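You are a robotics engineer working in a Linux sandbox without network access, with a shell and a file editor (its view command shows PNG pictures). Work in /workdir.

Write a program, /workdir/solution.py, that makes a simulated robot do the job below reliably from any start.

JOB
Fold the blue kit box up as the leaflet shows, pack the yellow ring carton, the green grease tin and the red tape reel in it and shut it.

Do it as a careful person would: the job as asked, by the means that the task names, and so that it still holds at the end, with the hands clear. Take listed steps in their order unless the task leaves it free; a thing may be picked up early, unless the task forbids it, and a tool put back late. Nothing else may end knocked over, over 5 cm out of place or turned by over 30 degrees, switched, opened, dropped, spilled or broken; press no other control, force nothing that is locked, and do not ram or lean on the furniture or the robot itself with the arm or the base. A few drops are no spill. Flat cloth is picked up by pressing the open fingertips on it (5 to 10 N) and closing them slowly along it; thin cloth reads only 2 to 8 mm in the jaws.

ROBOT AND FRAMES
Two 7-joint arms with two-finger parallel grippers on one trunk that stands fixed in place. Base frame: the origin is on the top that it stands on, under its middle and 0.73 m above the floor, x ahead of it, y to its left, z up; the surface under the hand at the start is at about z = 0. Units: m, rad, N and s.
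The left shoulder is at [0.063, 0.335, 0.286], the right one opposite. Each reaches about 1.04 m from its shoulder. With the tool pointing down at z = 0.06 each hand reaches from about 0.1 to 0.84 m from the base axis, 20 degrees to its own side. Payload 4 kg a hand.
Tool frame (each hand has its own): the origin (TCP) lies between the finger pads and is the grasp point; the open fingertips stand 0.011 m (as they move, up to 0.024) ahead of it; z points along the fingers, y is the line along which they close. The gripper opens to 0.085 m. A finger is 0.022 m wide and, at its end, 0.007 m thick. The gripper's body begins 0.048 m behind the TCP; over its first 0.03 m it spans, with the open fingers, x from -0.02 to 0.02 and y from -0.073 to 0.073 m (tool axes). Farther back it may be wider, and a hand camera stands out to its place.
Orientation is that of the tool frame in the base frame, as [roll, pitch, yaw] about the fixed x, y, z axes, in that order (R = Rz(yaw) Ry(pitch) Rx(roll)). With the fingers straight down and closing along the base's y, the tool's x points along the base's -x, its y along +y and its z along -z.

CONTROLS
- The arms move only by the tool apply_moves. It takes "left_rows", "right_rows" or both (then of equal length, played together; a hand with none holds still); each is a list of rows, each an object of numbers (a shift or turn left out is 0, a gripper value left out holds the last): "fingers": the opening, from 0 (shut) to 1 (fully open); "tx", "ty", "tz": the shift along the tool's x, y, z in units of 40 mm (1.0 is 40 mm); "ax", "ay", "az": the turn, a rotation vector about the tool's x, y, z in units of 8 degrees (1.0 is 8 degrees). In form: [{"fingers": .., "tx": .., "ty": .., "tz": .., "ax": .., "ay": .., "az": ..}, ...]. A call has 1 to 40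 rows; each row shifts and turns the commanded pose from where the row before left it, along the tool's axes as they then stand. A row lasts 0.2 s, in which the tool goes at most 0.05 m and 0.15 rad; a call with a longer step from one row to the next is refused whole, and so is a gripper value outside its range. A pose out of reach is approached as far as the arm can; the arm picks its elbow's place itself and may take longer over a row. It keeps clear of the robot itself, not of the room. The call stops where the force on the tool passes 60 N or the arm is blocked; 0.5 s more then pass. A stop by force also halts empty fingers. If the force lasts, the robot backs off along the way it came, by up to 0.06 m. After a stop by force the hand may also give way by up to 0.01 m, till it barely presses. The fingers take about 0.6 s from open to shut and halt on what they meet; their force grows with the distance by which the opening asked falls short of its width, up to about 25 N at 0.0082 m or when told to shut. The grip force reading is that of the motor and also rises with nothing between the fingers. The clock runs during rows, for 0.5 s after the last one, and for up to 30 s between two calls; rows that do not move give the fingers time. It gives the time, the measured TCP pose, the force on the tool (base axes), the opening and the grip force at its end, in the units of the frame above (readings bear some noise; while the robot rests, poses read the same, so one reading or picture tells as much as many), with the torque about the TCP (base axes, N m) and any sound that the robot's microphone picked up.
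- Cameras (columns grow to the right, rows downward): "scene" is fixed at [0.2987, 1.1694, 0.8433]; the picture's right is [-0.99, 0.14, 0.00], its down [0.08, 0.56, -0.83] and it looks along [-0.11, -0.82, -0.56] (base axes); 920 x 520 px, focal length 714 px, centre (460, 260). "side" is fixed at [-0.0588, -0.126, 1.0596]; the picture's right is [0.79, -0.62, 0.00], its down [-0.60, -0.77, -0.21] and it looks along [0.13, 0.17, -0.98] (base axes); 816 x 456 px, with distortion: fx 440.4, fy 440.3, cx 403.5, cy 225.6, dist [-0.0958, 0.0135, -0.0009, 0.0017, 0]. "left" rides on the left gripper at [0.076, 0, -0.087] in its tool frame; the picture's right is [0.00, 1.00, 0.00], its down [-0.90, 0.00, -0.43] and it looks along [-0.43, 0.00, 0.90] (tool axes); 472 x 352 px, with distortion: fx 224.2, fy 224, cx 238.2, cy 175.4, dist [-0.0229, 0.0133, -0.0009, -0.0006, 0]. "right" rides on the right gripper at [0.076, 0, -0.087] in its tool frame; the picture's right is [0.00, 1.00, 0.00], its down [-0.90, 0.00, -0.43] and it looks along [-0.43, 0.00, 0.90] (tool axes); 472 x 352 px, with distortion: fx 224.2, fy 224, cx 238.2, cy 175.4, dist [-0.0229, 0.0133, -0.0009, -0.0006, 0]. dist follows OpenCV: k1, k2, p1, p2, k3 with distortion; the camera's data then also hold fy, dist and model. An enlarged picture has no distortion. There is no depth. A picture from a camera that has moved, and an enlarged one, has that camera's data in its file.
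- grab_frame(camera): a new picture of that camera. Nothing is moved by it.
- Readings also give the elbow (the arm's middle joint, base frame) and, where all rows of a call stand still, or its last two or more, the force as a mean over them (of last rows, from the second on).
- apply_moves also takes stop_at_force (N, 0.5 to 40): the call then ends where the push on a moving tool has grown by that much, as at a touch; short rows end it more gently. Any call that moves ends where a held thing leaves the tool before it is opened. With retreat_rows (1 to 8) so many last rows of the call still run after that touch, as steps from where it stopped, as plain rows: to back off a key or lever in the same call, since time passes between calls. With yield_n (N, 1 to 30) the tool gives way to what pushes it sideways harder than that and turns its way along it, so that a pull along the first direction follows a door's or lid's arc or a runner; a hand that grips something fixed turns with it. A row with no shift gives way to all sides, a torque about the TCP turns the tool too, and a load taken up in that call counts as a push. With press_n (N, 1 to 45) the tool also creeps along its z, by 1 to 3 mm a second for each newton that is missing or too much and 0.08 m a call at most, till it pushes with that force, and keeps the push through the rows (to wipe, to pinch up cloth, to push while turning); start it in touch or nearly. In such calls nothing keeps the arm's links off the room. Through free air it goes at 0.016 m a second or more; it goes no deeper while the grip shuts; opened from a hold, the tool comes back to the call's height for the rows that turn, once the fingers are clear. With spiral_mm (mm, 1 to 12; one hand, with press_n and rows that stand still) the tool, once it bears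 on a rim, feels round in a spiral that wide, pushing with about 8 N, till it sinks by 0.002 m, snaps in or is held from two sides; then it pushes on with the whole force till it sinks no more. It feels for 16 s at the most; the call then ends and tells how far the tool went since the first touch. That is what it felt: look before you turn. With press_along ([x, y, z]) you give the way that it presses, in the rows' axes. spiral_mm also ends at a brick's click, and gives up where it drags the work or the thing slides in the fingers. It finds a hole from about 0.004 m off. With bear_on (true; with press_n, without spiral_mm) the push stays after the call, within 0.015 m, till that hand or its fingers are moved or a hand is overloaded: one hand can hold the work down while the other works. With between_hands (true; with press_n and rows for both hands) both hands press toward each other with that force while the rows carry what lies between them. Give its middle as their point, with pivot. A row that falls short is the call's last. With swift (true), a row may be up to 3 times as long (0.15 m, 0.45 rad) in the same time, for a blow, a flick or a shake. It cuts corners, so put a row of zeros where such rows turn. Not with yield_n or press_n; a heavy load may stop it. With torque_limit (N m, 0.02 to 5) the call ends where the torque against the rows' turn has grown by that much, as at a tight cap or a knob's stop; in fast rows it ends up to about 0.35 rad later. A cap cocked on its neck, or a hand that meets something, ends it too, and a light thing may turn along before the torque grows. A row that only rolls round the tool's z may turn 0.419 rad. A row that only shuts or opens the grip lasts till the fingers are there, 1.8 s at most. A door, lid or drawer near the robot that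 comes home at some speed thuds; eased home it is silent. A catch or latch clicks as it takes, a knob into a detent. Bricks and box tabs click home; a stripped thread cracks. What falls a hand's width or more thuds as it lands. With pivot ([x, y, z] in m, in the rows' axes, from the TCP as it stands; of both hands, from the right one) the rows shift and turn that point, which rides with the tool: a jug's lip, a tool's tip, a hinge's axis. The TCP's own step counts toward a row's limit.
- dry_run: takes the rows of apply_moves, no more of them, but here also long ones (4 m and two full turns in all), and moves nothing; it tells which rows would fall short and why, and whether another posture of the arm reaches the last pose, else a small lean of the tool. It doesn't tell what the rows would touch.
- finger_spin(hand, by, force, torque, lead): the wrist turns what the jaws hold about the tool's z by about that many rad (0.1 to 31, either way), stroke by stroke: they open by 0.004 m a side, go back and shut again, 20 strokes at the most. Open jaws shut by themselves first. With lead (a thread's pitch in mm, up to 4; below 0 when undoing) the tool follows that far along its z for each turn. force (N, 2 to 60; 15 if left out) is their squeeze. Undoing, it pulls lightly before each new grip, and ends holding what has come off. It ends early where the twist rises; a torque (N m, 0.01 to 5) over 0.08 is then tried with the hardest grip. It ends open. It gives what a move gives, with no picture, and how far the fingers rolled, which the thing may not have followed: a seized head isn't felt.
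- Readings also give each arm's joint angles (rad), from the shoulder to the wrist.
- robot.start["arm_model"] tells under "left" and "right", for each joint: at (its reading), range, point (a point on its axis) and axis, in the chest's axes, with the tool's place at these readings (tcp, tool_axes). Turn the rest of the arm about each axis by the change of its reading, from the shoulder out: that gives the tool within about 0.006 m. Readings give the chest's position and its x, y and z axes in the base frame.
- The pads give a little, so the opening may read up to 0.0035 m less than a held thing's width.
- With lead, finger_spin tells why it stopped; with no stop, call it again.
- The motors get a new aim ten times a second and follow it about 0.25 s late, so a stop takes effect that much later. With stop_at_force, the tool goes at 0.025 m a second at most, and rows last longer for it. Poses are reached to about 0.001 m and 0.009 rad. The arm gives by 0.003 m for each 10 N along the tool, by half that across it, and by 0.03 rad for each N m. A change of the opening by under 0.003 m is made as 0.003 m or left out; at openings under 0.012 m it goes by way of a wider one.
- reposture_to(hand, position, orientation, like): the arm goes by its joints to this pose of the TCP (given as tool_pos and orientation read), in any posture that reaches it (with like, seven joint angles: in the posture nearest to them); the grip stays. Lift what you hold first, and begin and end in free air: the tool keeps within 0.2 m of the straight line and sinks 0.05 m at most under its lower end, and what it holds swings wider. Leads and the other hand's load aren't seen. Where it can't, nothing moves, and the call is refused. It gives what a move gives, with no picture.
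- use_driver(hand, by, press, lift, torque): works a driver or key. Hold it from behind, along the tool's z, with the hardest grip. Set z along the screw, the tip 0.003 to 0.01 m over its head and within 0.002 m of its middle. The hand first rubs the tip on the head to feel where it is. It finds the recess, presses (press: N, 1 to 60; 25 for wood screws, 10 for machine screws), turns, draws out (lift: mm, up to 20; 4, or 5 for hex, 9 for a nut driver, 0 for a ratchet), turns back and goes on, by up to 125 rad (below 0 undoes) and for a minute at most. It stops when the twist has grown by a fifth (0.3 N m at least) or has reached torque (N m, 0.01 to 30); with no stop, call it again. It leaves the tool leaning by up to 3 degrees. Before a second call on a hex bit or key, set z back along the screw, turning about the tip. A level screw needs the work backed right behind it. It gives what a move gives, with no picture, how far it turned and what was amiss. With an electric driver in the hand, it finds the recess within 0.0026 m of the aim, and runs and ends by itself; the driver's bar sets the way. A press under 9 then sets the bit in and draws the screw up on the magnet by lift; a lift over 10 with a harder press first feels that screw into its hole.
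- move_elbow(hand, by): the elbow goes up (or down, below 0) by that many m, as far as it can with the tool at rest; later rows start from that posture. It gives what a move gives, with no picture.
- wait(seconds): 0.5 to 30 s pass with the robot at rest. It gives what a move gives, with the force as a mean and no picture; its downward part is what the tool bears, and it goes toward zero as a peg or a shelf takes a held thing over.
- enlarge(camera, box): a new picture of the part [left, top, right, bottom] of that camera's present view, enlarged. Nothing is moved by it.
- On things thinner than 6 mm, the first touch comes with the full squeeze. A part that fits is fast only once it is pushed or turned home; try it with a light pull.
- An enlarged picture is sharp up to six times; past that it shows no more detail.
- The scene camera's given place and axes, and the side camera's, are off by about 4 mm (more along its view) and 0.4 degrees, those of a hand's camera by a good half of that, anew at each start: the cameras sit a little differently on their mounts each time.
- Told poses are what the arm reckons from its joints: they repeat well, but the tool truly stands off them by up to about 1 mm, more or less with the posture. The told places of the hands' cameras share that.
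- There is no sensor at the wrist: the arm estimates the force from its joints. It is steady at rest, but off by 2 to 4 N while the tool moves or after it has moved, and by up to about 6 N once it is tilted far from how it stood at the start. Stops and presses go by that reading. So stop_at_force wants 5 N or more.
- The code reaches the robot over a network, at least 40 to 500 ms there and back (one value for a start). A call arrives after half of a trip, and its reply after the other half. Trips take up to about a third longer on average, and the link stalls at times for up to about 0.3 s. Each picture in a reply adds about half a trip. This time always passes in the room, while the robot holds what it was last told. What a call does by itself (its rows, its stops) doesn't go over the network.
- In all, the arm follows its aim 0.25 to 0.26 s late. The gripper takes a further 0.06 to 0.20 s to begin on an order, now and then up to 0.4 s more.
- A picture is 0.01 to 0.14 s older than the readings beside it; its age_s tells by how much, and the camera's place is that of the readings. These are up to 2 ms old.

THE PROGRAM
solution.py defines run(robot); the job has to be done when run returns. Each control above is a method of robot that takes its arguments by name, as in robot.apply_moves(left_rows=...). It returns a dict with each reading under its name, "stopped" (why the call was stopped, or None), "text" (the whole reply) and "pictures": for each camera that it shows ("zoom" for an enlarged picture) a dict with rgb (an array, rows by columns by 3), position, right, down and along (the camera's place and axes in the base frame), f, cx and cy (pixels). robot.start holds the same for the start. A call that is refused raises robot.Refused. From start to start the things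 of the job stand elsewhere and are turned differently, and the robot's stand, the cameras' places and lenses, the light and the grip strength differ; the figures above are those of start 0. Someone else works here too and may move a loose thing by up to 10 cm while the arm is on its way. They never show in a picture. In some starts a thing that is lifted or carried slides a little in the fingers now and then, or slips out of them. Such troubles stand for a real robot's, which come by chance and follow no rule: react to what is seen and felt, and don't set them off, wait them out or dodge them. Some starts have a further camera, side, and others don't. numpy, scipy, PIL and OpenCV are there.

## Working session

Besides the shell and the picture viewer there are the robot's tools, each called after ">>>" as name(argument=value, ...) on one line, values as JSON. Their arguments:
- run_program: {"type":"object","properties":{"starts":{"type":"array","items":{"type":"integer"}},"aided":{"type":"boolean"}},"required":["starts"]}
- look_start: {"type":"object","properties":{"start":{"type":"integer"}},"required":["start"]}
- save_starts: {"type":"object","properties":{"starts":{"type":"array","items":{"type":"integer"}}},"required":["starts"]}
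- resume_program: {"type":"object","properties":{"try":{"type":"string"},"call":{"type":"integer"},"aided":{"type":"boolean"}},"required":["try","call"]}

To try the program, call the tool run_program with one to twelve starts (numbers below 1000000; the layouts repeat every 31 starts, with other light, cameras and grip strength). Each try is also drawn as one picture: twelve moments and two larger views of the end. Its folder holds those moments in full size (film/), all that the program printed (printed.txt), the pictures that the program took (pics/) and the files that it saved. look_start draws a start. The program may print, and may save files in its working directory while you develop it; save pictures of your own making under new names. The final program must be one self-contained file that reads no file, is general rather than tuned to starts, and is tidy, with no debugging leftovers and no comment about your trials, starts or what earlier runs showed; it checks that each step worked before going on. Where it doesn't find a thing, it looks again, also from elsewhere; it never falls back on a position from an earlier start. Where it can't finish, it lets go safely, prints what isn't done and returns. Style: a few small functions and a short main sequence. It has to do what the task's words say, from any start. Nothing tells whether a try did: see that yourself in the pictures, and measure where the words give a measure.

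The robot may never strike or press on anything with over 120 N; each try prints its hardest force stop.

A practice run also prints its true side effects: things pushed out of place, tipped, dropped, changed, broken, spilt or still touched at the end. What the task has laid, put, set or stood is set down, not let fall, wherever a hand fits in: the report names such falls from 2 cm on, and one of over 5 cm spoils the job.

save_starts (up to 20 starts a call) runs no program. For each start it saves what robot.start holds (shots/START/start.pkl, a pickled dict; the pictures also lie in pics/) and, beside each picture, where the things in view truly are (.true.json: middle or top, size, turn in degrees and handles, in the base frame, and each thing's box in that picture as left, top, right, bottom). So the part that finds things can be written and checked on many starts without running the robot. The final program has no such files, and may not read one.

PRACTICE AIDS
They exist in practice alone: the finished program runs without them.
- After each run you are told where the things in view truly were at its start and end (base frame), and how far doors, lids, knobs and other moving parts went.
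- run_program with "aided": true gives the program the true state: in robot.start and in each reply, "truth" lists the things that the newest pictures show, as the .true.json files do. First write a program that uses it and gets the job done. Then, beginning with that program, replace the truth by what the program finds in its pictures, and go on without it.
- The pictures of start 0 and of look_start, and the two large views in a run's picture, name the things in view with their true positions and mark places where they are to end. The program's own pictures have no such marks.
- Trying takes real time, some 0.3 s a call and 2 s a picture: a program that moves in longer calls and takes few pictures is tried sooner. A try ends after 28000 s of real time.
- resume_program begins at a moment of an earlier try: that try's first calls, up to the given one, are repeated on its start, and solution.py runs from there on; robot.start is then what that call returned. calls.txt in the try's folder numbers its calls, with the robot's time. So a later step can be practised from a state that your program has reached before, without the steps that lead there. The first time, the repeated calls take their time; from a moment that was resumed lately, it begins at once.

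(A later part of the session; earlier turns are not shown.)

>>> run_program(starts=[229,237,238,239,240,241,242,243,244,245,246,247], aided=true)

```text
start 229: the program ran to its end; ended at 757 s after 361 calls; force stops 0; side effects: none; picture: runs/130_start229/film.png
truly, at the start (base frame, m): blue kit box middle [0.229, -0.37, 0.002], turned -131.0 degrees; yellow ring carton middle [0.053, -0.154, 0.009], turned 156.0 degrees; blue kit box inside top [0.23, -0.371, 0.003], turned -131.0 degrees; green grease tin middle [0.611, -0.403, 0.009], turned -173.0 degrees; red tape reel middle [0.452, -0.687, 0.009], turned -151.0 degrees; leaflet middle [0.446, -0.026, 0.133], turned -49.0 degrees; blue kit box lid middle [0.377, -0.501, 0.002], turned to 0.0 degrees (shut 90.0, open 0.0); blue kit box left lid wing middle [0.44, -0.433, 0.002], turned to 0.0 degrees (shut 90.0, open 0.0); blue kit box lid flap middle [0.446, -0.561, 0.002], turned to 0.0 degrees (shut 90.0, open 0.0); blue kit box back wall middle [0.305, -0.437, 0.002], turned to -0.0 degrees (shut 90.0, open 0.0); blue kit box right lid wing middle [0.318, -0.571, 0.002], turned to 0.0 degrees (shut 90.0, open 0.0); blue kit box left back ear middle [0.371, -0.361, 0.002], turned to 0.0 degrees (shut 90.0, open 0.0); blue kit box right back ear middle [0.238, -0.512, 0.002], turned to 0.0 degrees (shut 90.0, open 0.0); blue kit box left side middle [0.296, -0.294, 0.002], turned to 0.0 degrees (shut 90.0, open 0.0); blue kit box left front ear middle [0.219, -0.227, 0.002], turned to 0.0 degrees (shut 90.0, open 0.0); blue kit box right side middle [0.162, -0.446, 0.002], turned to 0.0 degrees (shut 90.0, open 0.0)
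truly, at the end (base frame, m): blue kit box middle [0.323, -0.301, 0.002], turned -144.0 degrees; yellow ring carton middle [0.342, -0.33, 0.012], turned -144.0 degrees; blue kit box inside top [0.324, -0.302, 0.003], turned -144.0 degrees; green grease tin middle [0.332, -0.268, 0.012], turned -160.0 degrees; red tape reel middle [0.275, -0.296, 0.012], turned 29.0 degrees; blue kit box left back ear middle [0.417, -0.33, 0.021], turned to 89.3 degrees (shut 90.0, open 0.0); blue kit box lid middle [0.327, -0.306, 0.04], turned to 93.3 degrees (shut 90.0, open 0.0); blue kit box back wall middle [0.371, -0.368, 0.021], turned to 86.8 degrees (shut 90.0, open 0.0); blue kit box left lid wing middle [0.387, -0.26, 0.026], turned to 95.7 degrees (shut 90.0, open 0.0); blue kit box left side middle [0.389, -0.253, 0.021], turned to 89.8 degrees (shut 90.0, open 0.0); blue kit box wall top middle [0.277, -0.237, 0.04], turned to 93.5 degrees (shut 90.0, open 0.0); blue kit box right lid wing middle [0.263, -0.349, 0.026], turned to 90.6 degrees (shut 90.0, open 0.0); blue kit box lid flap middle [0.282, -0.244, 0.025], turned to 85.9 degrees (shut 90.0, open 0.0); blue kit box left front ear middle [0.324, -0.203, 0.021], turned to 89.5 degrees (shut 90.0, open 0.0); blue kit box right side middle [0.257, -0.348, 0.021], turned to 89.9 degrees (shut 90.0, open 0.0); blue kit box inner wall middle [0.279, -0.24, 0.021], turned to 85.4 degrees (shut 90.0, open 0.0)
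truly, parts that move: blue kit box lid turns from 90 (shut) to 0 (open) degrees: 0 at the start, -0.4 to 93.3 on the way, 93.3 at the end; blue kit box left lid wing turns from 90 (shut) to 0 (open) degrees: 0 at the start, 0 to 163.6 on the way, 95.7 at the end; blue kit box lid flap turns from 90 (shut) to 0 (open) degrees: 0 at the start, 0 to 103 on the way, 85.9 at the end; blue kit box back wall turns from 90 (shut) to 0 (open) degrees: -0 at the start, -0.2 to 90.7 on the way, 86.8 at the end; blue kit box right lid wing turns from 90 (shut) to 0 (open) degrees: 0 at the start, 0 to 164.7 on the way, 90.6 at the end; blue kit box left back ear turns from 90 (shut) to 0 (open) degrees: 0 at the start, -40.7 to 93.6 on the way, 89.3 at the end; blue kit box right back ear turns from 90 (shut) to 0 (open) degrees: 0 at the start, -41.7 to 90.4 on the way, 89.3 at the end; blue kit box left side turns from 90 (shut) to 0 (open) degrees: 0 at the start, 0 to 145.5 on the way, 89.8 at the end
NOSIDE [24] ls L4/11>89   [42] move R4/13 [50] rs R9/13>90 mv5  [70] lfe L6/11>86,89   [82] rbe R8/12>90,90   [96] lbe R13/10>93,90   [112] rfe R11/13>85,91   [126] move R2/13 [135] fw L5/6>89,94,85  clicks2 [159] rlw R14/12>91   [182] llw R19/9>6   [206] llw R15/8>96   [232] lf R11/11>58   [251] bw R4/12>21,5   [267] pack carton L9/1 [288] pack tin R5/9 [306] pack reel R4/13 [329] shut L9/12 h12 The box is folded, packed and shut.
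end 755s cpu 97

start 237: the program ran to its end; ended at 677 s after 339 calls; force stops 0; side effects: none; picture: runs/130_start237/film.png
truly, at the start (base frame, m): blue kit box middle [0.339, -0.378, 0.002], turned 38.0 degrees; yellow ring carton middle [0.025, -0.197, 0.009], turned 168.0 degrees; blue kit box inside top [0.338, -0.377, 0.003], turned 38.0 degrees; green grease tin middle [0.485, -0.674, 0.009], turned 107.0 degrees; red tape reel middle [0.651, -0.416, 0.009], turned 98.0 degrees; leaflet middle [0.508, -0.1, 0.133], turned -42.0 degrees; blue kit box inner wall middle [0.43, -0.493, 0.002], turned to 0.0 degrees (shut 90.0, open 0.0); blue kit box wall top middle [0.416, -0.475, 0.002], turned to 0.0 degrees (shut 90.0, open 0.0); blue kit box front wall middle [0.402, -0.458, 0.002], turned to -0.0 degrees (shut 90.0, open 0.0); blue kit box left front ear middle [0.324, -0.521, 0.002], turned to 0.0 degrees (shut 90.0, open 0.0); blue kit box right front ear middle [0.482, -0.396, 0.002], turned to 0.0 degrees (shut 90.0, open 0.0); blue kit box left side middle [0.26, -0.441, 0.002], turned to 0.0 degrees (shut 90.0, open 0.0); blue kit box right side middle [0.419, -0.315, 0.002], turned to 0.0 degrees (shut 90.0, open 0.0); blue kit box right back ear middle [0.356, -0.237, 0.002], turned to 0.0 degrees (shut 90.0, open 0.0); blue kit box right lid wing middle [0.288, -0.164, 0.002], turned to 0.0 degrees (shut 90.0, open 0.0); blue kit box back wall middle [0.277, -0.298, 0.002], turned to -0.0 degrees (shut 90.0, open 0.0)
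truly, at the end (base frame, m): blue kit box middle [0.39, -0.345, 0.002], turned 54.0 degrees; yellow ring carton middle [0.359, -0.321, 0.012], turned 53.0 degrees; blue kit box inside top [0.389, -0.344, 0.003], turned 54.0 degrees; green grease tin middle [0.391, -0.383, 0.012], turned 0.0 degrees; red tape reel middle [0.425, -0.331, 0.012], turned 102.0 degrees; blue kit box wall top middle [0.454, -0.391, 0.04], turned to 94.5 degrees (shut 90.0, open 0.0); blue kit box left front ear middle [0.421, -0.437, 0.02], turned to 89.5 degrees (shut 90.0, open 0.0); blue kit box front wall middle [0.457, -0.393, 0.021], turned to 89.3 degrees (shut 90.0, open 0.0); blue kit box lid flap middle [0.447, -0.386, 0.025], turned to 85.9 degrees (shut 90.0, open 0.0); blue kit box inner wall middle [0.451, -0.389, 0.021], turned to 84.4 degrees (shut 90.0, open 0.0); blue kit box right front ear middle [0.487, -0.344, 0.021], turned to 89.5 degrees (shut 90.0, open 0.0); blue kit box lid middle [0.384, -0.341, 0.04], turned to 93.3 degrees (shut 90.0, open 0.0); blue kit box left lid wing middle [0.343, -0.403, 0.026], turned to 97.1 degrees (shut 90.0, open 0.0); blue kit box left side middle [0.343, -0.411, 0.021], turned to 91.2 degrees (shut 90.0, open 0.0); blue kit box right lid wing middle [0.431, -0.281, 0.026], turned to 96.5 degrees (shut 90.0, open 0.0)
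truly, parts that move: blue kit box inner wall turns from 90 (shut) to 0 (open) degrees: 0 at the start, 0 to 109.6 on the way, 84.4 at the end; blue kit box wall top turns from 90 (shut) to 0 (open) degrees: 0 at the start, 0 to 94.7 on the way, 94.5 at the end; blue kit box front wall turns from 90 (shut) to 0 (open) degrees: -0 at the start, -0 to 90.7 on the way, 89.3 at the end; blue kit box left front ear turns from 90 (shut) to 0 (open) degrees: 0 at the start, -72.1 to 90.1 on the way, 89.5 at the end; blue kit box right front ear turns from 90 (shut) to 0 (open) degrees: 0 at the start, -39.9 to 93.4 on the way, 89.5 at the end; blue kit box left side turns from 90 (shut) to 0 (open) degrees: 0 at the start, 0 to 159.3 on the way, 91.2 at the end; blue kit box right side turns from 90 (shut) to 0 (open) degrees: 0 at the start, 0 to 144 on the way, 89.7 at the end; blue kit box right back ear turns from 90 (shut) to 0 (open) degrees: 0 at the start, -39.9 to 90.1 on the way, 89.2 at the end
NOSIDE [20] rs L18/1>89   [39] move R3/15 [49] ls R9/5>92   [65] lfe R5/12>89,92   [79] rbe L6/6>85,89   [93] rfe R10/10>93,89   [108] lbe R11/9>85,92   [124] fw R10/10>89,95,84  clicks2 [149] rlw L8/9>98   [168] move R2/14 [176] llw R9/6>98   [194] move R1/13 [201] lf L5/10>50   [219] move R1/14 [226] bw L3/11>26,-0   [238] pack carton L16/-0 [259] pack tin R3/10 [281] pack reel R6/8 [301] move R1/16 [308] shut R8/10 h14 The box is folded, packed and shut.
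end 677s cpu 96

start 238: the program ran to its end; ended at 847 s after 386 calls; force stops 0; side effects: none; picture: runs/130_start238/film.png
truly, at the start (base frame, m): blue kit box middle [0.183, -0.056, 0.002], turned 155.0 degrees; yellow ring carton middle [0.081, 0.204, 0.009], turned 135.0 degrees; blue kit box inside top [0.183, -0.058, 0.003], turned 155.0 degrees; green grease tin middle [0.228, -0.435, 0.009], turned -145.0 degrees; red tape reel middle [0.251, -0.334, 0.009], turned 126.0 degrees; leaflet middle [0.45, -0.182, 0.133], turned -101.0 degrees; blue kit box left front ear middle [0.318, -0.005, 0.002], turned to 0.0 degrees (shut 90.0, open 0.0); blue kit box left side middle [0.275, -0.098, 0.002], turned to 0.0 degrees (shut 90.0, open 0.0); blue kit box left back ear middle [0.233, -0.189, 0.002], turned to 0.0 degrees (shut 90.0, open 0.0); blue kit box front wall middle [0.226, 0.036, 0.002], turned to -0.0 degrees (shut 90.0, open 0.0); blue kit box wall top middle [0.235, 0.057, 0.002], turned to 0.0 degrees (shut 90.0, open 0.0); blue kit box inner wall middle [0.244, 0.077, 0.002], turned to 0.0 degrees (shut 90.0, open 0.0); blue kit box back wall middle [0.141, -0.148, 0.002], turned to -0.0 degrees (shut 90.0, open 0.0); blue kit box left lid wing middle [0.183, -0.276, 0.002], turned to 0.0 degrees (shut 90.0, open 0.0)
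truly, at the end (base frame, m): blue kit box middle [0.373, 0.265, 0.002], turned 146.0 degrees; yellow ring carton middle [0.35, 0.232, 0.012], turned 146.0 degrees; blue kit box inside top [0.372, 0.263, 0.003], turned 146.0 degrees; green grease tin middle [0.41, 0.267, 0.012], turned 100.0 degrees; red tape reel middle [0.363, 0.301, 0.012], turned 4.0 degrees; leaflet middle [0.483, -0.179, 0.133], turned -96.0 degrees; blue kit box wall top middle [0.416, 0.33, 0.04], turned to 94.8 degrees (shut 90.0, open 0.0); blue kit box lid flap middle [0.412, 0.323, 0.026], turned to 86.1 degrees (shut 90.0, open 0.0); blue kit box front wall middle [0.418, 0.333, 0.021], turned to 89.3 degrees (shut 90.0, open 0.0); blue kit box inner wall middle [0.414, 0.327, 0.021], turned to 84.1 degrees (shut 90.0, open 0.0); blue kit box left front ear middle [0.464, 0.298, 0.021], turned to 89.5 degrees (shut 90.0, open 0.0); blue kit box lid middle [0.369, 0.259, 0.041], turned to 93.0 degrees (shut 90.0, open 0.0); blue kit box right front ear middle [0.369, 0.362, 0.021], turned to 89.5 degrees (shut 90.0, open 0.0); blue kit box left lid wing middle [0.433, 0.219, 0.026], turned to 96.9 degrees (shut 90.0, open 0.0); blue kit box left side middle [0.44, 0.219, 0.021], turned to 90.8 degrees (shut 90.0, open 0.0); blue kit box right lid wing middle [0.307, 0.303, 0.026], turned to 94.3 degrees (shut 90.0, open 0.0)
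truly, parts that move: blue kit box left front ear turns from 90 (shut) to 0 (open) degrees: 0 at the start, -41.9 to 90.1 on the way, 89.5 at the end; blue kit box left side turns from 90 (shut) to 0 (open) degrees: 0 at the start, 0 to 148.6 on the way, 90.8 at the end; blue kit box left back ear turns from 90 (shut) to 0 (open) degrees: 0 at the start, -41.9 to 90 on the way, 89.3 at the end; blue kit box front wall turns from 90 (shut) to 0 (open) degrees: -0 at the start, -0.1 to 90.7 on the way, 89.3 at the end; blue kit box wall top turns from 90 (shut) to 0 (open) degrees: 0 at the start, 0 to 95 on the way, 94.8 at the end; blue kit box inner wall turns from 90 (shut) to 0 (open) degrees: 0 at the start, 0 to 100.6 on the way, 84.1 at the end; blue kit box back wall turns from 90 (shut) to 0 (open) degrees: -0 at the start, -0.2 to 90.7 on the way, 86.7 at the end; blue kit box left lid wing turns from 90 (shut) to 0 (open) degrees: 0 at the start, 0 to 167.2 on the way, 96.9 at the end
NOSIDE [21] ls R16/-0>90   [39] move L2/13 [47] rs R8/8>90   [65] lfe L8/8>89,91   [79] rfe R12/7 !LOST x 250/262,y 43/18,yaw 169/183,rfe 86/52;>52,86 mv28  [94] rbe R5/6>91,90   [106] rfe R8/5>88,90   *leaflet moved 33* [119] move R3/13 [128] lbe R3/13>88,91  >88,91   [146] move R4/10 [154] fw L4/12>89,95,84  clicks2 [179] llw R12/8>98   [198] move R5/10 [211] rlw L9/6>94   [229] move L4/13 [239] lf R6/5>54   [257] move L1/14 [265] bw R3/10>28,0   [277] pack carton R5/11 [297] pack tin R5/12 (drift 116 short 2 @312) [323] pack reel L7/12 [346] move L1/15 [355] shut L16/3 h13 The box is folded, packed and shut.
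end 847s cpu 148

start 239: the program ran to its end; ended at 793 s after 372 calls; force stops 0; side effects: none; picture: runs/130_start239/film.png
truly, at the start (base frame, m): blue kit box middle [0.297, -0.345, 0.002], turned -119.0 degrees; yellow ring carton middle [0.145, -0.091, 0.009], turned 44.0 degrees; blue kit box inside top [0.299, -0.345, 0.003], turned -119.0 degrees; green grease tin middle [0.583, -0.56, 0.009], turned -55.0 degrees; red tape reel middle [0.368, -0.583, 0.009], turned 169.0 degrees; leaflet middle [0.426, -0.052, 0.133], turned -55.0 degrees; blue kit box back wall middle [0.386, -0.394, 0.002], turned to -0.0 degrees (shut 90.0, open 0.0); blue kit box right back ear middle [0.335, -0.482, 0.002], turned to 0.0 degrees (shut 90.0, open 0.0); blue kit box left front ear middle [0.257, -0.206, 0.002], turned to 0.0 degrees (shut 90.0, open 0.0); blue kit box lid middle [0.469, -0.441, 0.002], turned to 0.0 degrees (shut 90.0, open 0.0); blue kit box left side middle [0.347, -0.256, 0.002], turned to 0.0 degrees (shut 90.0, open 0.0); blue kit box right lid wing middle [0.427, -0.523, 0.002], turned to 0.0 degrees (shut 90.0, open 0.0); blue kit box right side middle [0.248, -0.433, 0.002], turned to 0.0 degrees (shut 90.0, open 0.0); blue kit box left back ear middle [0.434, -0.306, 0.002], turned to 0.0 degrees (shut 90.0, open 0.0); blue kit box left lid wing middle [0.516, -0.363, 0.002], turned to 0.0 degrees (shut 90.0, open 0.0); blue kit box lid flap middle [0.549, -0.486, 0.002], turned to 0.0 degrees (shut 90.0, open 0.0)
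truly, at the end (base frame, m): blue kit box middle [0.294, -0.268, 0.002], turned -138.0 degrees; yellow ring carton middle [0.322, -0.296, 0.012], turned 43.0 degrees; blue kit box inside top [0.295, -0.269, 0.003], turned -138.0 degrees; green grease tin middle [0.297, -0.235, 0.012], turned -100.0 degrees; red tape reel middle [0.247, -0.273, 0.012], turned -54.0 degrees; blue kit box back wall middle [0.349, -0.329, 0.021], turned to 86.7 degrees (shut 90.0, open 0.0); blue kit box left back ear middle [0.39, -0.286, 0.021], turned to 89.3 degrees (shut 90.0, open 0.0); blue kit box lid middle [0.298, -0.273, 0.041], turned to 93.0 degrees (shut 90.0, open 0.0); blue kit box right lid wing middle [0.24, -0.323, 0.026], turned to 91.3 degrees (shut 90.0, open 0.0); blue kit box right side middle [0.233, -0.323, 0.021], turned to 89.9 degrees (shut 90.0, open 0.0)
truly, parts that move: blue kit box back wall turns from 90 (shut) to 0 (open) degrees: -0 at the start, -0.2 to 90.7 on the way, 86.7 at the end; blue kit box right back ear turns from 90 (shut) to 0 (open) degrees: 0 at the start, -42.1 to 90.1 on the way, 89.3 at the end; blue kit box left front ear turns from 90 (shut) to 0 (open) degrees: 0 at the start, -41.2 to 91.2 on the way, 89.5 at the end; blue kit box lid turns from 90 (shut) to 0 (open) degrees: 0 at the start, -0.3 to 93 on the way, 93 at the end; blue kit box left side turns from 90 (shut) to 0 (open) degrees: 0 at the start, 0 to 146.1 on the way, 89.9 at the end; blue kit box right lid wing turns from 90 (shut) to 0 (open) degrees: 0 at the start, 0 to 166.3 on the way, 91.3 at the end; blue kit box right side turns from 90 (shut) to 0 (open) degrees: 0 at the start, 0 to 149.6 on the way, 89.9 at the end; blue kit box left back ear turns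 from 90 (shut) to 0 (open) degrees: 0 at the start, -41.2 to 90.5 on the way, 89.3 at the end
[27] ls L6/11>90   [45] rs R14/-1>91   [63] lfe L3/10>89,90  >89,90   [84] rbe R5/12>90,91   [98] lbe R8/13>90,90   [112] move L2/12 [120] rfe R9/11>85,91   [136] move L6/11 [143] fw L5/10>89,94,85  clicks2 [168] rlw R12/4>91   [189] llw R20/5 Trouble: the edge has slipped off the pad
[223] llw R22/6>93   [251] lf R10/11>58   [272] bw R2/12>24,3   [285] pack carton L2/12 [302] pack tin R5/10 [321] pack reel R3/12 [342] shut L8/12 h11 The box is folded, packed and shut.
end 793s cpu 106

start 240: the program ran to its end; ended at 822 s after 412 calls; force stops 0; side effects: none; picture: runs/130_start240/film.png
truly, at the start (base frame, m): blue kit box middle [0.25, -0.25, 0.002], turned -121.0 degrees; yellow ring carton middle [0.099, -0.049, 0.009], turned 67.0 degrees; blue kit box inside top [0.251, -0.251, 0.003], turned -121.0 degrees; green grease tin middle [0.6, -0.377, 0.009], turned -82.0 degrees; red tape reel middle [0.325, -0.593, 0.009], turned 67.0 degrees; leaflet middle [0.448, -0.094, 0.133], turned -34.0 degrees; blue kit box left back ear middle [0.388, -0.217, 0.002], turned to 0.0 degrees (shut 90.0, open 0.0); blue kit box left side middle [0.303, -0.164, 0.002], turned to 0.0 degrees (shut 90.0, open 0.0); blue kit box right lid wing middle [0.373, -0.433, 0.002], turned to 0.0 degrees (shut 90.0, open 0.0); blue kit box left lid wing middle [0.468, -0.276, 0.002], turned to 0.0 degrees (shut 90.0, open 0.0); blue kit box left front ear middle [0.215, -0.111, 0.002], turned to 0.0 degrees (shut 90.0, open 0.0); blue kit box lid flap middle [0.496, -0.401, 0.002], turned to 0.0 degrees (shut 90.0, open 0.0); blue kit box back wall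 middle [0.336, -0.303, 0.002], turned to -0.0 degrees (shut 90.0, open 0.0); blue kit box right back ear middle [0.283, -0.389, 0.002], turned to 0.0 degrees (shut 90.0, open 0.0); blue kit box lid middle [0.418, -0.353, 0.002], turned to 0.0 degrees (shut 90.0, open 0.0); blue kit box front wall middle [0.164, -0.198, 0.002], turned to -0.0 degrees (shut 90.0, open 0.0)
truly, at the end (base frame, m): blue kit box middle [0.327, -0.318, 0.002], turned -141.0 degrees; yellow ring carton middle [0.343, -0.339, 0.012], turned -141.0 degrees; blue kit box inside top [0.328, -0.319, 0.003], turned -141.0 degrees; red tape reel middle [0.278, -0.318, 0.012], turned 82.0 degrees; blue kit box back wall middle [0.379, -0.382, 0.021], turned to 86.8 degrees (shut 90.0, open 0.0); blue kit box right back ear middle [0.33, -0.416, 0.02], turned to 89.3 degrees (shut 90.0, open 0.0); blue kit box left back ear middle [0.422, -0.342, 0.021], turned to 89.2 degrees (shut 90.0, open 0.0); blue kit box lid middle [0.331, -0.323, 0.04], turned to 93.5 degrees (shut 90.0, open 0.0); blue kit box right lid wing middle [0.27, -0.369, 0.025], turned to 92.1 degrees (shut 90.0, open 0.0); leaflet middle [0.448, -0.094, 0.133], turned -34.0 degrees; blue kit box right side middle [0.264, -0.369, 0.021], turned to 91.1 degrees (shut 90.0, open 0.0); blue kit box left lid wing middle [0.39, -0.273, 0.025], turned to 90.9 degrees (shut 90.0, open 0.0)
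truly, parts that move: blue kit box left back ear turns from 90 (shut) to 0 (open) degrees: 0 at the start, -41.1 to 90 on the way, 89.2 at the end; blue kit box left side turns from 90 (shut) to 0 (open) degrees: 0 at the start, 0 to 146.1 on the way, 89.6 at the end; blue kit box right lid wing turns from 90 (shut) to 0 (open) degrees: 0 at the start, 0 to 166.9 on the way, 92.1 at the end; blue kit box left lid wing turns from 90 (shut) to 0 (open) degrees: 0 at the start, 0 to 159.9 on the way, 90.9 at the end; blue kit box left front ear turns from 90 (shut) to 0 (open) degrees: 0 at the start, -41.1 to 93.3 on the way, 89.5 at the end; blue kit box lid flap turns from 90 (shut) to 0 (open) degrees: 0 at the start, 0 to 102 on the way, 85.7 at the end; blue kit box back wall turns from 90 (shut) to 0 (open) degrees: -0 at the start, -0.3 to 90.6 on the way, 86.8 at the end; blue kit box right back ear turns from 90 (shut) to 0 (open) degrees: 0 at the start, -70.8 to 90.1 on the way, 89.3 at the end
NOSIDE [21] move L2/12 [28] ls L6/10>90   [47] move L2/10 [55] rs R12/5>92   [73] rbe R5/10>90,92   [87] lfe L4/12>87,90  >87,90   [104] lbe L6/11>87,90   [117] rfe R22/0>88,92   [133] move L2/13 [141] fw L6/7>89,94,85  clicks2 [167] rlw R14/3>92   [188] llw R16/10 Trouble: the edge has slipped off the pad
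[218] llw R18/9 Trouble: the edge has slipped off the pad
[247] llw R22/4>91   [272] lf R12/10>57   [293] bw R4/11>24,2   [306] set carton L24/7 [324] pack carton L14/2 [341] pack tin R5/13 [359] pack reel R6/11 [378] shut L9/12 h11 The box is folded, packed and shut.
end 822s cpu 119

start 241: the program ran to its end; ended at 897 s after 414 calls; force stops 0; side effects: none; picture: runs/130_start241/film.png
truly, at the start (base frame, m): blue kit box middle [0.149, -0.158, 0.002], turned 164.0 degrees; yellow ring carton middle [-0.005, 0.222, 0.009], turned 54.0 degrees; blue kit box inside top [0.148, -0.16, 0.003], turned 164.0 degrees; green grease tin middle [0.133, -0.552, 0.009], turned -173.0 degrees; red tape reel middle [0.292, -0.361, 0.009], turned -136.0 degrees; leaflet middle [0.471, -0.248, 0.133], turned -91.0 degrees; blue kit box left front ear middle [0.273, -0.087, 0.002], turned to 0.0 degrees (shut 90.0, open 0.0); blue kit box left lid wing middle [0.183, -0.375, 0.002], turned to 0.0 degrees (shut 90.0, open 0.0); blue kit box left side middle [0.246, -0.185, 0.002], turned to 0.0 degrees (shut 90.0, open 0.0); blue kit box left back ear middle [0.219, -0.282, 0.002], turned to 0.0 degrees (shut 90.0, open 0.0)
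truly, at the end (base frame, m): blue kit box middle [0.354, 0.291, 0.002], turned 169.0 degrees; yellow ring carton middle [0.346, 0.253, 0.012], turned 169.0 degrees; blue kit box inside top [0.354, 0.29, 0.003], turned 169.0 degrees; green grease tin middle [0.388, 0.304, 0.012], turned -28.0 degrees; red tape reel middle [0.326, 0.321, 0.012], turned -128.0 degrees; white wheel adapter middle [0.245, 0.45, 0.03], turned -20.0 degrees; leaflet middle [0.464, 0.73, 0.133], turned -90.0 degrees; leaflet middle [0.471, -0.248, 0.133], turned -91.0 degrees; blue kit box right front ear middle [0.313, 0.379, 0.021], turned to 89.5 degrees (shut 90.0, open 0.0); blue kit box wall top middle [0.369, 0.368, 0.04], turned to 94.5 degrees (shut 90.0, open 0.0)
truly, parts that move: blue kit box left front ear turns from 90 (shut) to 0 (open) degrees: 0 at the start, -41.9 to 92.9 on the way, 89.5 at the end; blue kit box left lid wing turns from 90 (shut) to 0 (open) degrees: 0 at the start, 0 to 165.3 on the way, 96.3 at the end; blue kit box left side turns from 90 (shut) to 0 (open) degrees: 0 at the start, 0 to 148.4 on the way, 90.5 at the end; blue kit box left back ear turns from 90 (shut) to 0 (open) degrees: 0 at the start, -41.9 to 90.1 on the way, 89.3 at the end; blue kit box lid turns from 90 (shut) to 0 (open) degrees: 0 at the start, -0.7 to 93.2 on the way, 93.2 at the end; blue kit box lid flap turns from 90 (shut) to 0 (open) degrees: 0 at the start, 0 to 101.3 on the way, 85.9 at the end; blue kit box back wall turns from 90 (shut) to 0 (open) degrees: -0 at the start, -0.2 to 90.7 on the way, 86.8 at the end; blue kit box front wall turns from 90 (shut) to 0 (open) degrees: -0 at the start, -0 to 90.9 on the way, 89.3 at the end
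NOSIDE [24] ls R12/3>90   [43] move L4/10 [53] rs L6/10>90   [71] rfe L3/12>92,91   [83] move L6/11 [93] lfe R6/12>89,91   [109] lbe R8/8>87,91   [122] move R2/12 [129] rbe R3/12>91,91   [142] fw L5/11>89,95,84  clicks2 [166] rlw R10/2>94   [187] move L3/13 [197] llw L8/5>97   [215] lf R4/11>56   [232] move L2/12 [240] bw R4/12>26,0   [254] set carton L24/7 (drift 143 short 1 @259) [279] pack carton L3/14 [296] pack tin R3/13 <307 perform8 l[399,284,177]F[0,-2,0] r[134,-555,101]F[-1,-2,-1]> Trouble: stopped in row 5 (right hand): the held thing left the tool; the commanded pose is now the measured one
[329] pack tin R10/7 [353] pack reel R4/12 [375] move L2/13 [384] shut L8/10 h13 The box is folded, packed and shut.
end 897s cpu 152

start 242: the program ran to its end; ended at 765 s after 357 calls; force stops 0; side effects: none; picture: runs/130_start242/film.png
truly, at the start (base frame, m): blue kit box middle [0.206, 0.097, 0.002], turned -176.0 degrees; yellow ring carton middle [0.313, 0.296, 0.009], turned 131.0 degrees; blue kit box inside top [0.206, 0.095, 0.003], turned -176.0 degrees; green grease tin middle [0.039, -0.106, 0.009], turned 51.0 degrees; red tape reel middle [0.37, -0.202, 0.009], turned -33.0 degrees; leaflet middle [0.528, 0.028, 0.133], turned -90.0 degrees; blue kit box left front ear middle [0.3, 0.205, 0.002], turned to 0.0 degrees (shut 90.0, open 0.0); blue kit box left lid wing middle [0.309, -0.097, 0.002], turned to 0.0 degrees (shut 90.0, open 0.0); blue kit box left side middle [0.307, 0.103, 0.002], turned to 0.0 degrees (shut 90.0, open 0.0); blue kit box left back ear middle [0.312, 0.003, 0.002], turned to 0.0 degrees (shut 90.0, open 0.0); blue kit box wall top middle [0.198, 0.221, 0.002], turned to 0.0 degrees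 (shut 90.0, open 0.0); blue kit box front wall middle [0.199, 0.198, 0.002], turned to -0.0 degrees (shut 90.0, open 0.0); blue kit box inner wall middle [0.197, 0.243, 0.002], turned to 0.0 degrees (shut 90.0, open 0.0); blue kit box lid middle [0.218, -0.1, 0.002], turned to 0.0 degrees (shut 90.0, open 0.0); blue kit box lid flap middle [0.223, -0.191, 0.002], turned to 0.0 degrees (shut 90.0, open 0.0); blue kit box back wall middle [0.212, -0.004, 0.002], turned to -0.0 degrees (shut 90.0, open 0.0)
truly, at the end (base frame, m): blue kit box middle [0.304, 0.17, 0.002], turned 170.0 degrees; yellow ring carton middle [0.296, 0.132, 0.012], turned -11.0 degrees; blue kit box inside top [0.304, 0.169, 0.003], turned 170.0 degrees; green grease tin middle [0.333, 0.194, 0.012], turned -41.0 degrees; red tape reel middle [0.276, 0.201, 0.012], turned 120.0 degrees; white wheel adapter middle [0.295, 0.65, 0.03], turned -20.0 degrees
truly, parts that move: blue kit box left front ear turns from 90 (shut) to 0 (open) degrees: 0 at the start, -39.7 to 90.1 on the way, 89.5 at the end; blue kit box left lid wing turns from 90 (shut) to 0 (open) degrees: 0 at the start, 0 to 163.2 on the way, 95.9 at the end; blue kit box left side turns from 90 (shut) to 0 (open) degrees: 0 at the start, 0 to 145.1 on the way, 89.4 at the end; blue kit box left back ear turns from 90 (shut) to 0 (open) degrees: 0 at the start, -39.7 to 90.1 on the way, 89.2 at the end; blue kit box wall top turns from 90 (shut) to 0 (open) degrees: 0 at the start, 0 to 93.6 on the way, 93.3 at the end; blue kit box front wall turns from 90 (shut) to 0 (open) degrees: -0 at the start, -0 to 90.7 on the way, 89.2 at the end; blue kit box inner wall turns from 90 (shut) to 0 (open) degrees: 0 at the start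, 0 to 100.8 on the way, 85.7 at the end; blue kit box lid turns from 90 (shut) to 0 (open) degrees: 0 at the start, -0.2 to 92.8 on the way, 92.8 at the end
[24] ls R9/10>89   [46] move L3/12 [54] rs L6/9>90   [72] rfe L3/13>90,90   [83] lfe R7/10>90,89   [98] lbe R6/14>86,89   [111] rbe L10/5>88,91   [124] fw L7/7>89,94,85  clicks2 [147] move R2/13 [156] rlw L5/11>93   [178] llw L6/9>97 mv5  [199] set carton L11/13 ! x 286/290; [218] move L3/13 [226] lf R3/12>51   [245] move L3/11 [252] bw R3/13>23,-0   [264] pack carton L2/12 [283] pack tin L5/11 [303] pack reel R7/4 ! y 173/170; [324] shut L13/7 h15 ! lbe 81/89; The box is folded, packed and shut.
end 764s cpu 123

start 243: the program ran to its end; ended at 1284 s after 446 calls; force stops 0; side effects: none; picture: runs/130_start243/film.png
truly, at the start (base frame, m): blue kit box middle [0.05, -0.165, 0.002], turned 5.0 degrees; yellow ring carton middle [0.173, -0.435, 0.009], turned 96.0 degrees; blue kit box inside top [0.05, -0.164, 0.003], turned 5.0 degrees; green grease tin middle [0.072, 0.201, 0.009], turned 55.0 degrees; red tape reel middle [0.229, 0.181, 0.009], turned 151.0 degrees; blue kit box right back ear middle [0.142, -0.056, 0.002], turned to 0.0 degrees (shut 90.0, open 0.0); blue kit box right side middle [0.151, -0.156, 0.002], turned to 0.0 degrees (shut 90.0, open 0.0); blue kit box right lid wing middle [0.124, 0.042, 0.002], turned to 0.0 degrees (shut 90.0, open 0.0); blue kit box right front ear middle [0.16, -0.258, 0.002], turned to 0.0 degrees (shut 90.0, open 0.0); blue kit box back wall middle [0.041, -0.064, 0.002], turned to -0.0 degrees (shut 90.0, open 0.0); blue kit box lid middle [0.033, 0.031, 0.002], turned to 0.0 degrees (shut 90.0, open 0.0)
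truly, at the end (base frame, m): blue kit box middle [0.214, -0.393, 0.002], turned 14.0 degrees; yellow ring carton middle [-0.097, -0.594, 0.009], turned 21.0 degrees; blue kit box inside top [0.213, -0.391, 0.003], turned 14.0 degrees; green grease tin middle [0.176, 0.113, 0.009], turned 58.0 degrees; red tape reel middle [-0.002, -0.55, 0.009], turned 101.0 degrees; blue kit box back wall middle [0.189, -0.295, 0.002], turned to -0.1 degrees (shut 90.0, open 0.0); blue kit box left front ear middle [0.178, -0.485, 0.02], turned to 85.3 degrees (shut 90.0, open 0.0); blue kit box left back ear middle [0.137, -0.33, 0.02], turned to 85.4 degrees (shut 90.0, open 0.0); blue kit box left side middle [0.135, -0.413, 0.021], turned to 91.3 degrees (shut 90.0, open 0.0); blue kit box lid middle [0.165, -0.202, 0.002], turned to 0.1 degrees (shut 90.0, open 0.0); blue kit box right back ear middle [0.284, -0.277, 0.02], turned to -41.3 degrees (shut 90.0, open 0.0); blue kit box right front ear middle [0.289, -0.454, 0.022], turned to 90.5 degrees (shut 90.0, open 0.0); blue kit box right lid wing middle [0.253, -0.177, 0.002], turned to 0.0 degrees (shut 90.0, open 0.0); blue kit box left lid wing middle [0.076, -0.222, 0.002], turned to 0.1 degrees (shut 90.0, open 0.0); blue kit box front wall middle [0.239, -0.491, 0.002], turned to 0.3 degrees (shut 90.0, open 0.0); blue kit box right side middle [0.294, -0.373, 0.021], turned to 87.3 degrees (shut 90.0, open 0.0)
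truly, parts that move: blue kit box right back ear turns from 90 (shut) to 0 (open) degrees: 0 at the start, -41.6 to 0.1 on the way, -41.3 at the end; blue kit box right side turns from 90 (shut) to 0 (open) degrees: 0 at the start, 0 to 147 on the way, 87.3 at the end; blue kit box right lid wing turns from 90 (shut) to 0 (open) degrees: 0 at the start, 0 to 0 on the way, 0 at the end; blue kit box right front ear turns from 90 (shut) to 0 (open) degrees: 0 at the start, -41.5 to 90.9 on the way, 90.5 at the end; blue kit box back wall turns from 90 (shut) to 0 (open) degrees: -0 at the start, -0.2 to 0.3 on the way, -0.1 at the end; blue kit box lid turns from 90 (shut) to 0 (open) degrees: 0 at the start, -0.2 to 0.2 on the way, 0.1 at the end; blue kit box inner wall turns from 90 (shut) to 0 (open) degrees: 0 at the start, 0 to 0 on the way, -0 at the end; blue kit box wall top turns from 90 (shut) to 0 (open) degrees: 0 at the start, 0 to 0 on the way, -0 at the end
NOSIDE [21] rs L11/7 (drift 111 short 0 @26)>90   [43] set carton R15/14 Trouble: the ring carton is not in the fingers
[70] set carton R22/2 [88] set carton R15/13 [102] move L22/11 Trouble: no way was found to fold the left side
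 (drift 126 short 1 @117)[122] move L21/11 [131] move L31/2 Trouble: no way was found to fold the left side
[150] move L22/2 [159] move R21/-0 [168] ls R15/10>91   [189] lfe R12/11>85,91   [205] lbe R22/0>85,91   [219] rfe R23/4>91,87   [237] move R24/13 [248] set reel L13/13 Trouble: no way was found to fold the right back ear
[274] set reel R11/14 [295] move R26/13 [304] set tin L13/13 ! grease tin unseen off 26;  Trouble: the grease tin is not where it was
[327] move R33/1 Trouble: no way was found to fold the right back ear
Trouble: no way was found to fold the right back ear
[364] set tin L16/13 [381] set tin L6/14 Trouble: no way was found to fold the right back ear
[413] set tin L9/14 (drift 110 short 1 @417) Trouble: no way was found to fold the right back ear
STOP before set the grease tin aside [0, 0, 0, 0, 0, 0, 91, 85, 84, 0, 88, 91, -41, 0]
end 1284s cpu 1315

start 244: the program ran to its end; ended at 850 s after 345 calls; force stops 0; side effects: none; picture: runs/130_start244/film.png
truly, at the start (base frame, m): blue kit box middle [0.237, 0.023, 0.002], turned -167.0 degrees; yellow ring carton middle [0.102, 0.21, 0.009], turned 123.0 degrees; blue kit box inside top [0.238, 0.021, 0.003], turned -167.0 degrees; green grease tin middle [0.216, -0.367, 0.009], turned -156.0 degrees; red tape reel middle [0.073, -0.136, 0.009], turned -157.0 degrees; leaflet middle [0.489, -0.011, 0.133], turned -86.0 degrees; blue kit box lid flap middle [0.304, -0.258, 0.002], turned to 0.0 degrees (shut 90.0, open 0.0); blue kit box left lid wing middle [0.372, -0.15, 0.002], turned to 0.0 degrees (shut 90.0, open 0.0); blue kit box lid middle [0.283, -0.169, 0.002], turned to 0.0 degrees (shut 90.0, open 0.0); blue kit box left side middle [0.336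, 0.046, 0.002], turned to 0.0 degrees (shut 90.0, open 0.0); blue kit box left back ear middle [0.358, -0.052, 0.002], turned to 0.0 degrees (shut 90.0, open 0.0); blue kit box right lid wing middle [0.194, -0.193, 0.002], turned to 0.0 degrees (shut 90.0, open 0.0); blue kit box left front ear middle [0.312, 0.146, 0.002], turned to 0.0 degrees (shut 90.0, open 0.0); blue kit box back wall middle [0.261, -0.076, 0.002], turned to -0.0 degrees (shut 90.0, open 0.0)
truly, at the end (base frame, m): blue kit box middle [0.262, 0.081, 0.002], turned 172.0 degrees; yellow ring carton middle [0.255, 0.042, 0.012], turned 172.0 degrees; blue kit box inside top [0.262, 0.079, 0.003], turned 172.0 degrees; green grease tin middle [0.289, 0.093, 0.012], turned -55.0 degrees; red tape reel middle [0.225, 0.106, 0.012], turned -161.0 degrees; white wheel adapter middle [0.295, 0.6, 0.03], turned -20.0 degrees
truly, parts that move: blue kit box lid flap turns from 90 (shut) to 0 (open) degrees: 0 at the start, 0 to 110.5 on the way, 86.1 at the end; blue kit box left lid wing turns from 90 (shut) to 0 (open) degrees: 0 at the start, 0 to 162.4 on the way, 95.2 at the end; blue kit box lid turns from 90 (shut) to 0 (open) degrees: 0 at the start, -0.6 to 93 on the way, 93 at the end; blue kit box left side turns from 90 (shut) to 0 (open) degrees: 0 at the start, 0 to 143.4 on the way, 89.7 at the end; blue kit box left back ear turns from 90 (shut) to 0 (open) degrees: 0 at the start, -38.6 to 90.6 on the way, 89.2 at the end; blue kit box right lid wing turns from 90 (shut) to 0 (open) degrees: 0 at the start, 0 to 167.4 on the way, 97.4 at the end; blue kit box left front ear turns from 90 (shut) to 0 (open) degrees: 0 at the start, -38.6 to 93.3 on the way, 89.5 at the end;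 blue kit box back wall turns from 90 (shut) to 0 (open) degrees: -0 at the start, -0.2 to 90.7 on the way, 86.8 at the end
NOSIDE [21] ls R10/2>89   [41] move L10/6 [49] rs R6/9>90   [68] rbe R6/12>89,90   [80] rfe R15/6>87,90   [95] move R4/11 [103] lfe L7/6>90,89   [117] move R4/12 [124] lbe R4/12>91,89   [138] fw L6/5>89,95,84  clicks2 [161] llw L10/2>95   [179] move R3/12 [188] rlw L7/7>98   [207] move R8/11 [217] lf R5/10>58   [235] move L6/2 [245] bw R6/12>25,0   [258] pack carton R3/11 [276] pack tin R7/10 [295] pack reel L7/11 [314] shut L17/4 h13 The box is folded, packed and shut.
end 850s cpu 125

start 245: the program ran to its end; ended at 784 s after 338 calls; force stops 0; side effects: none; picture: runs/130_start245/film.png
truly, at the start (base frame, m): blue kit box middle [0.227, 0.173, 0.002], turned 142.0 degrees; yellow ring carton middle [0.248, 0.41, 0.009], turned 31.0 degrees; blue kit box inside top [0.226, 0.172, 0.003], turned 142.0 degrees; green grease tin middle [0.206, -0.302, 0.009], turned -118.0 degrees; red tape reel middle [0.075, -0.23, 0.009], turned -105.0 degrees; leaflet middle [0.492, 0.118, 0.133], turned -86.0 degrees; blue kit box left side middle [0.307, 0.111, 0.002], turned to -0.0 degrees (shut 90.0, open 0.0); blue kit box left back ear middle [0.244, 0.032, 0.002], turned to 0.0 degrees (shut 90.0, open 0.0); blue kit box left front ear middle [0.37, 0.192, 0.002], turned to 0.0 degrees (shut 90.0, open 0.0); blue kit box inner wall middle [0.318, 0.289, 0.002], turned to 0.0 degrees (shut 90.0, open 0.0); white wheel adapter middle [0.295, 0.7, 0.03], turned -20.0 degrees; blue kit box left lid wing middle [0.176, -0.04, 0.002], turned to 0.0 degrees (shut 90.0, open 0.0); blue kit box wall top middle [0.304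, 0.271, 0.002], turned to 0.0 degrees (shut 90.0, open 0.0); blue kit box front wall middle [0.29, 0.253, 0.002], turned to 0.0 degrees (shut 90.0, open 0.0); blue kit box right front ear middle [0.211, 0.316, 0.002], turned to 0.0 degrees (shut 90.0, open 0.0); blue kit box back wall middle [0.165, 0.094, 0.002], turned to -0.0 degrees (shut 90.0, open 0.0)
truly, at the end (base frame, m): blue kit box middle [0.249, 0.222, 0.002], turned -168.0 degrees; yellow ring carton middle [0.257, 0.183, 0.012], turned 12.0 degrees; blue kit box inside top [0.249, 0.221, 0.003], turned -168.0 degrees; red tape reel middle [0.204, 0.239, 0.012], turned 164.0 degrees; white wheel adapter middle [0.295, 0.7, 0.03], turned -20.0 degrees
truly, parts that move: blue kit box left side turns from 90 (shut) to 0 (open) degrees: -0 at the start, -0 to 143.1 on the way, 89.4 at the end; blue kit box left back ear turns from 90 (shut) to 0 (open) degrees: 0 at the start, -26.6 to 90 on the way, 89.2 at the end; blue kit box left front ear turns from 90 (shut) to 0 (open) degrees: 0 at the start, -26.6 to 95.3 on the way, 89.5 at the end; blue kit box inner wall turns from 90 (shut) to 0 (open) degrees: 0 at the start, 0 to 101.2 on the way, 85.6 at the end; blue kit box left lid wing turns from 90 (shut) to 0 (open) degrees: 0 at the start, 0 to 160.6 on the way, 94.3 at the end; blue kit box wall top turns from 90 (shut) to 0 (open) degrees: 0 at the start, 0 to 93.5 on the way, 93.3 at the end; blue kit box front wall turns from 90 (shut) to 0 (open) degrees: 0 at the start, -0.1 to 90.8 on the way, 89.2 at the end; blue kit box right front ear turns from 90 (shut) to 0 (open) degrees: 0 at the start, -41.6 to 92.1 on the way, 89.5 at the end
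[24] ls L17/-1>86   [46] move L0/16 [53] rs R9/8>90   [74] rbe R8/6>91,90   [86] lbe R8/9>88,86   [98] lfe L9/6>83,86   [112] move R7/6 [121] rfe L3/13>92,90   [134] fw L7/10>89,94,86  clicks2 [157] llw R7/11>94   [179] move R5/12 [190] rlw L9/5 (drift 156 short 1 @194)>94   [212] lf R7/8>58   [230] bw R14/5>27,-0   [246] pack carton L2/14 [263] pack tin R8/7 [282] pack reel R9/13 *leaflet moved 862* [304] shut L14/5 h12 *leaflet moved 862* The box is folded, packed and shut.
end 784s cpu 115

start 246: the program ran to its end; ended at 932 s after 394 calls; force stops 0; side effects: none; picture: runs/130_start246/film.png
truly, at the start (base frame, m): blue kit box middle [0.18, 0.131, 0.002], turned 144.0 degrees; yellow ring carton middle [0.146, 0.541, 0.009], turned -122.0 degrees; blue kit box inside top [0.179, 0.13, 0.003], turned 144.0 degrees; green grease tin middle [0.087, -0.238, 0.009], turned -158.0 degrees; red tape reel middle [0.26, -0.116, 0.009], turned 80.0 degrees; blue kit box left side middle [0.262, 0.072, 0.002], turned to 0.0 degrees (shut 90.0, open 0.0); blue kit box left front ear middle [0.322, 0.155, 0.002], turned to 0.0 degrees (shut 90.0, open 0.0); blue kit box left back ear middle [0.202, -0.009, 0.002], turned to 0.0 degrees (shut 90.0, open 0.0); leaflet middle [0.515, 0.261, 0.133], turned -87.0 degrees; blue kit box front wall middle [0.24, 0.213, 0.002], turned to -0.0 degrees (shut 90.0, open 0.0); blue kit box wall top middle [0.253, 0.232, 0.002], turned to 0.0 degrees (shut 90.0, open 0.0); blue kit box inner wall middle [0.266, 0.25, 0.002], turned to 0.0 degrees (shut 90.0, open 0.0); blue kit box back wall middle [0.12, 0.049, 0.002], turned to -0.0 degrees (shut 90.0, open 0.0); blue kit box left lid wing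 middle [0.136, -0.084, 0.002], turned to 0.0 degrees (shut 90.0, open 0.0); white wheel adapter middle [0.295, 0.8, 0.03], turned -20.0 degrees; blue kit box lid middle [0.064, -0.028, 0.002], turned to 0.0 degrees (shut 90.0, open 0.0)
truly, at the end (base frame, m): blue kit box middle [0.303, 0.174, 0.002], turned 177.0 degrees; yellow ring carton middle [0.298, 0.135, 0.012], turned 177.0 degrees; blue kit box inside top [0.303, 0.172, 0.003], turned 177.0 degrees; green grease tin middle [0.338, 0.193, 0.012], turned 23.0 degrees; red tape reel middle [0.272, 0.2, 0.012], turned 3.0 degrees
truly, parts that move: blue kit box left side turns from 90 (shut) to 0 (open) degrees: 0 at the start, 0 to 146.7 on the way, 89.5 at the end; blue kit box left front ear turns from 90 (shut) to 0 (open) degrees: 0 at the start, -36.3 to 90.2 on the way, 89.5 at the end; blue kit box left back ear turns from 90 (shut) to 0 (open) degrees: 0 at the start, -36.3 to 90.1 on the way, 89.2 at the end; blue kit box front wall turns from 90 (shut) to 0 (open) degrees: -0 at the start, -0 to 90.7 on the way, 89.2 at the end; blue kit box wall top turns from 90 (shut) to 0 (open) degrees: 0 at the start, 0 to 93.7 on the way, 93.5 at the end; blue kit box inner wall turns from 90 (shut) to 0 (open) degrees: 0 at the start, 0 to 100.8 on the way, 85.4 at the end; blue kit box back wall turns from 90 (shut) to 0 (open) degrees: -0 at the start, -0.3 to 90.6 on the way, 86.8 at the end; blue kit box left lid wing turns from 90 (shut) to 0 (open) degrees: 0 at the start, 0 to 161.3 on the way, 95.6 at the end
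[23] ls L12/-0>89   [44] set reel L10/14 [63] move L3/14 [74] rs R6/10 ! rs 83/90;>90   [93] rbe R3/13>90,91   [106] lfe L4/13>88,89   [121] rfe R7/9>86,91   [135] move R1/15 [142] lbe L5/8>87,89   [154] move R2/12 [163] fw L3/12>89,94,85  clicks2 [187] llw R6/12 Trouble: the edge has slipped off the pad
[219] llw R6/9>96   [241] move R3/13 [251] rlw R6/6>98   [270] lf R8/6>58   [290] bw R3/14>27,0   [304] pack carton L2/14 [322] pack tin L8/13 [344] pack reel L2/15 [365] shut L10/11 h14 The box is folded, packed and shut.
end 932s cpu 125

start 247: the program ran to its end; ended at 734 s after 354 calls; force stops 0; side effects: none; picture: runs/130_start247/film.png
truly, at the start (base frame, m): blue kit box middle [0.243, 0.266, 0.002], turned 152.0 degrees; yellow ring carton middle [0.208, 0.552, 0.009], turned -59.0 degrees; blue kit box inside top [0.242, 0.264, 0.003], turned 152.0 degrees; green grease tin middle [0.208, -0.167, 0.009], turned -93.0 degrees; red tape reel middle [0.127, -0.168, 0.009], turned -44.0 degrees; leaflet middle [0.49, 0.121, 0.133], turned -91.0 degrees; blue kit box left back ear middle [0.286, 0.13, 0.002], turned to 0.0 degrees (shut 90.0, open 0.0); blue kit box left lid wing middle [0.231, 0.046, 0.002], turned to 0.0 degrees (shut 90.0, open 0.0); blue kit box left side middle [0.332, 0.219, 0.002], turned to 0.0 degrees (shut 90.0, open 0.0); blue kit box back wall middle [0.196, 0.176, 0.002], turned to -0.0 degrees (shut 90.0, open 0.0); blue kit box lid middle [0.151, 0.091, 0.002], turned to 0.0 degrees (shut 90.0, open 0.0); blue kit box inner wall middle [0.311, 0.396, 0.002], turned to 0.0 degrees (shut 90.0, open 0.0); blue kit box lid flap middle [0.109, 0.01, 0.002], turned to 0.0 degrees (shut 90.0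, open 0.0); blue kit box wall top middle [0.3, 0.376, 0.002], turned to 0.0 degrees (shut 90.0, open 0.0); blue kit box left front ear middle [0.38, 0.31, 0.002], turned to 0.0 degrees (shut 90.0, open 0.0); blue kit box front wall middle [0.29, 0.355, 0.002], turned to -0.0 degrees (shut 90.0, open 0.0)
truly, at the end (base frame, m): blue kit box middle [0.261, 0.254, 0.002], turned 171.0 degrees; yellow ring carton middle [0.252, 0.216, 0.012], turned 172.0 degrees; blue kit box inside top [0.26, 0.253, 0.003], turned 171.0 degrees; green grease tin middle [0.29, 0.278, 0.012], turned 54.0 degrees; red tape reel middle [0.224, 0.287, 0.012], turned -138.0 degrees; white wheel adapter middle [0.295, 0.8, 0.03], turned -20.0 degrees
truly, parts that move: blue kit box left back ear turns from 90 (shut) to 0 (open) degrees: 0 at the start, -14.8 to 90.1 on the way, 89.3 at the end; blue kit box left lid wing turns from 90 (shut) to 0 (open) degrees: 0 at the start, 0 to 157.7 on the way, 91.1 at the end; blue kit box left side turns from 90 (shut) to 0 (open) degrees: 0 at the start, 0 to 142.2 on the way, 90.4 at the end; blue kit box back wall turns from 90 (shut) to 0 (open) degrees: -0 at the start, -0.2 to 90.7 on the way, 86.7 at the end; blue kit box lid turns from 90 (shut) to 0 (open) degrees: 0 at the start, -0.7 to 93.1 on the way, 93.1 at the end; blue kit box inner wall turns from 90 (shut) to 0 (open) degrees: 0 at the start, 0 to 99.9 on the way, 85.7 at the end; blue kit box lid flap turns from 90 (shut) to 0 (open) degrees: 0 at the start, 0 to 101.1 on the way, 86 at the end; blue kit box wall top turns from 90 (shut) to 0 (open) degrees: 0 at the start, 0 to 98 on the way, 93.3 at the end
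NOSIDE [27] move R4/10 !LOST x 215/233,y 177/207; [37] ls L17/-1>83   [57] move L2/11 [64] rs R9/8>90   [82] rbe R5/7>91,90   [93] move L3/11 [102] lfe L4/13>86,83   [115] lbe R8/0>88,83   [127] move L3/11 [136] rfe L6/11>90,90   [151] fw L10/10>89,94,86  clicks2 [180] move L3/11 [189] rlw R6/9>94   [207] move L2/15 [215] llw L6/4>92   [235] lf R9/3>53   [254] bw R8/4>26,0   [266] pack carton L2/14 [283] pack tin L6/9 [306] pack reel R5/10 ! tape reel seen off 4;  [325] shut L12/12 h14 The box is folded, packed and shut.
end 734s cpu 124
```

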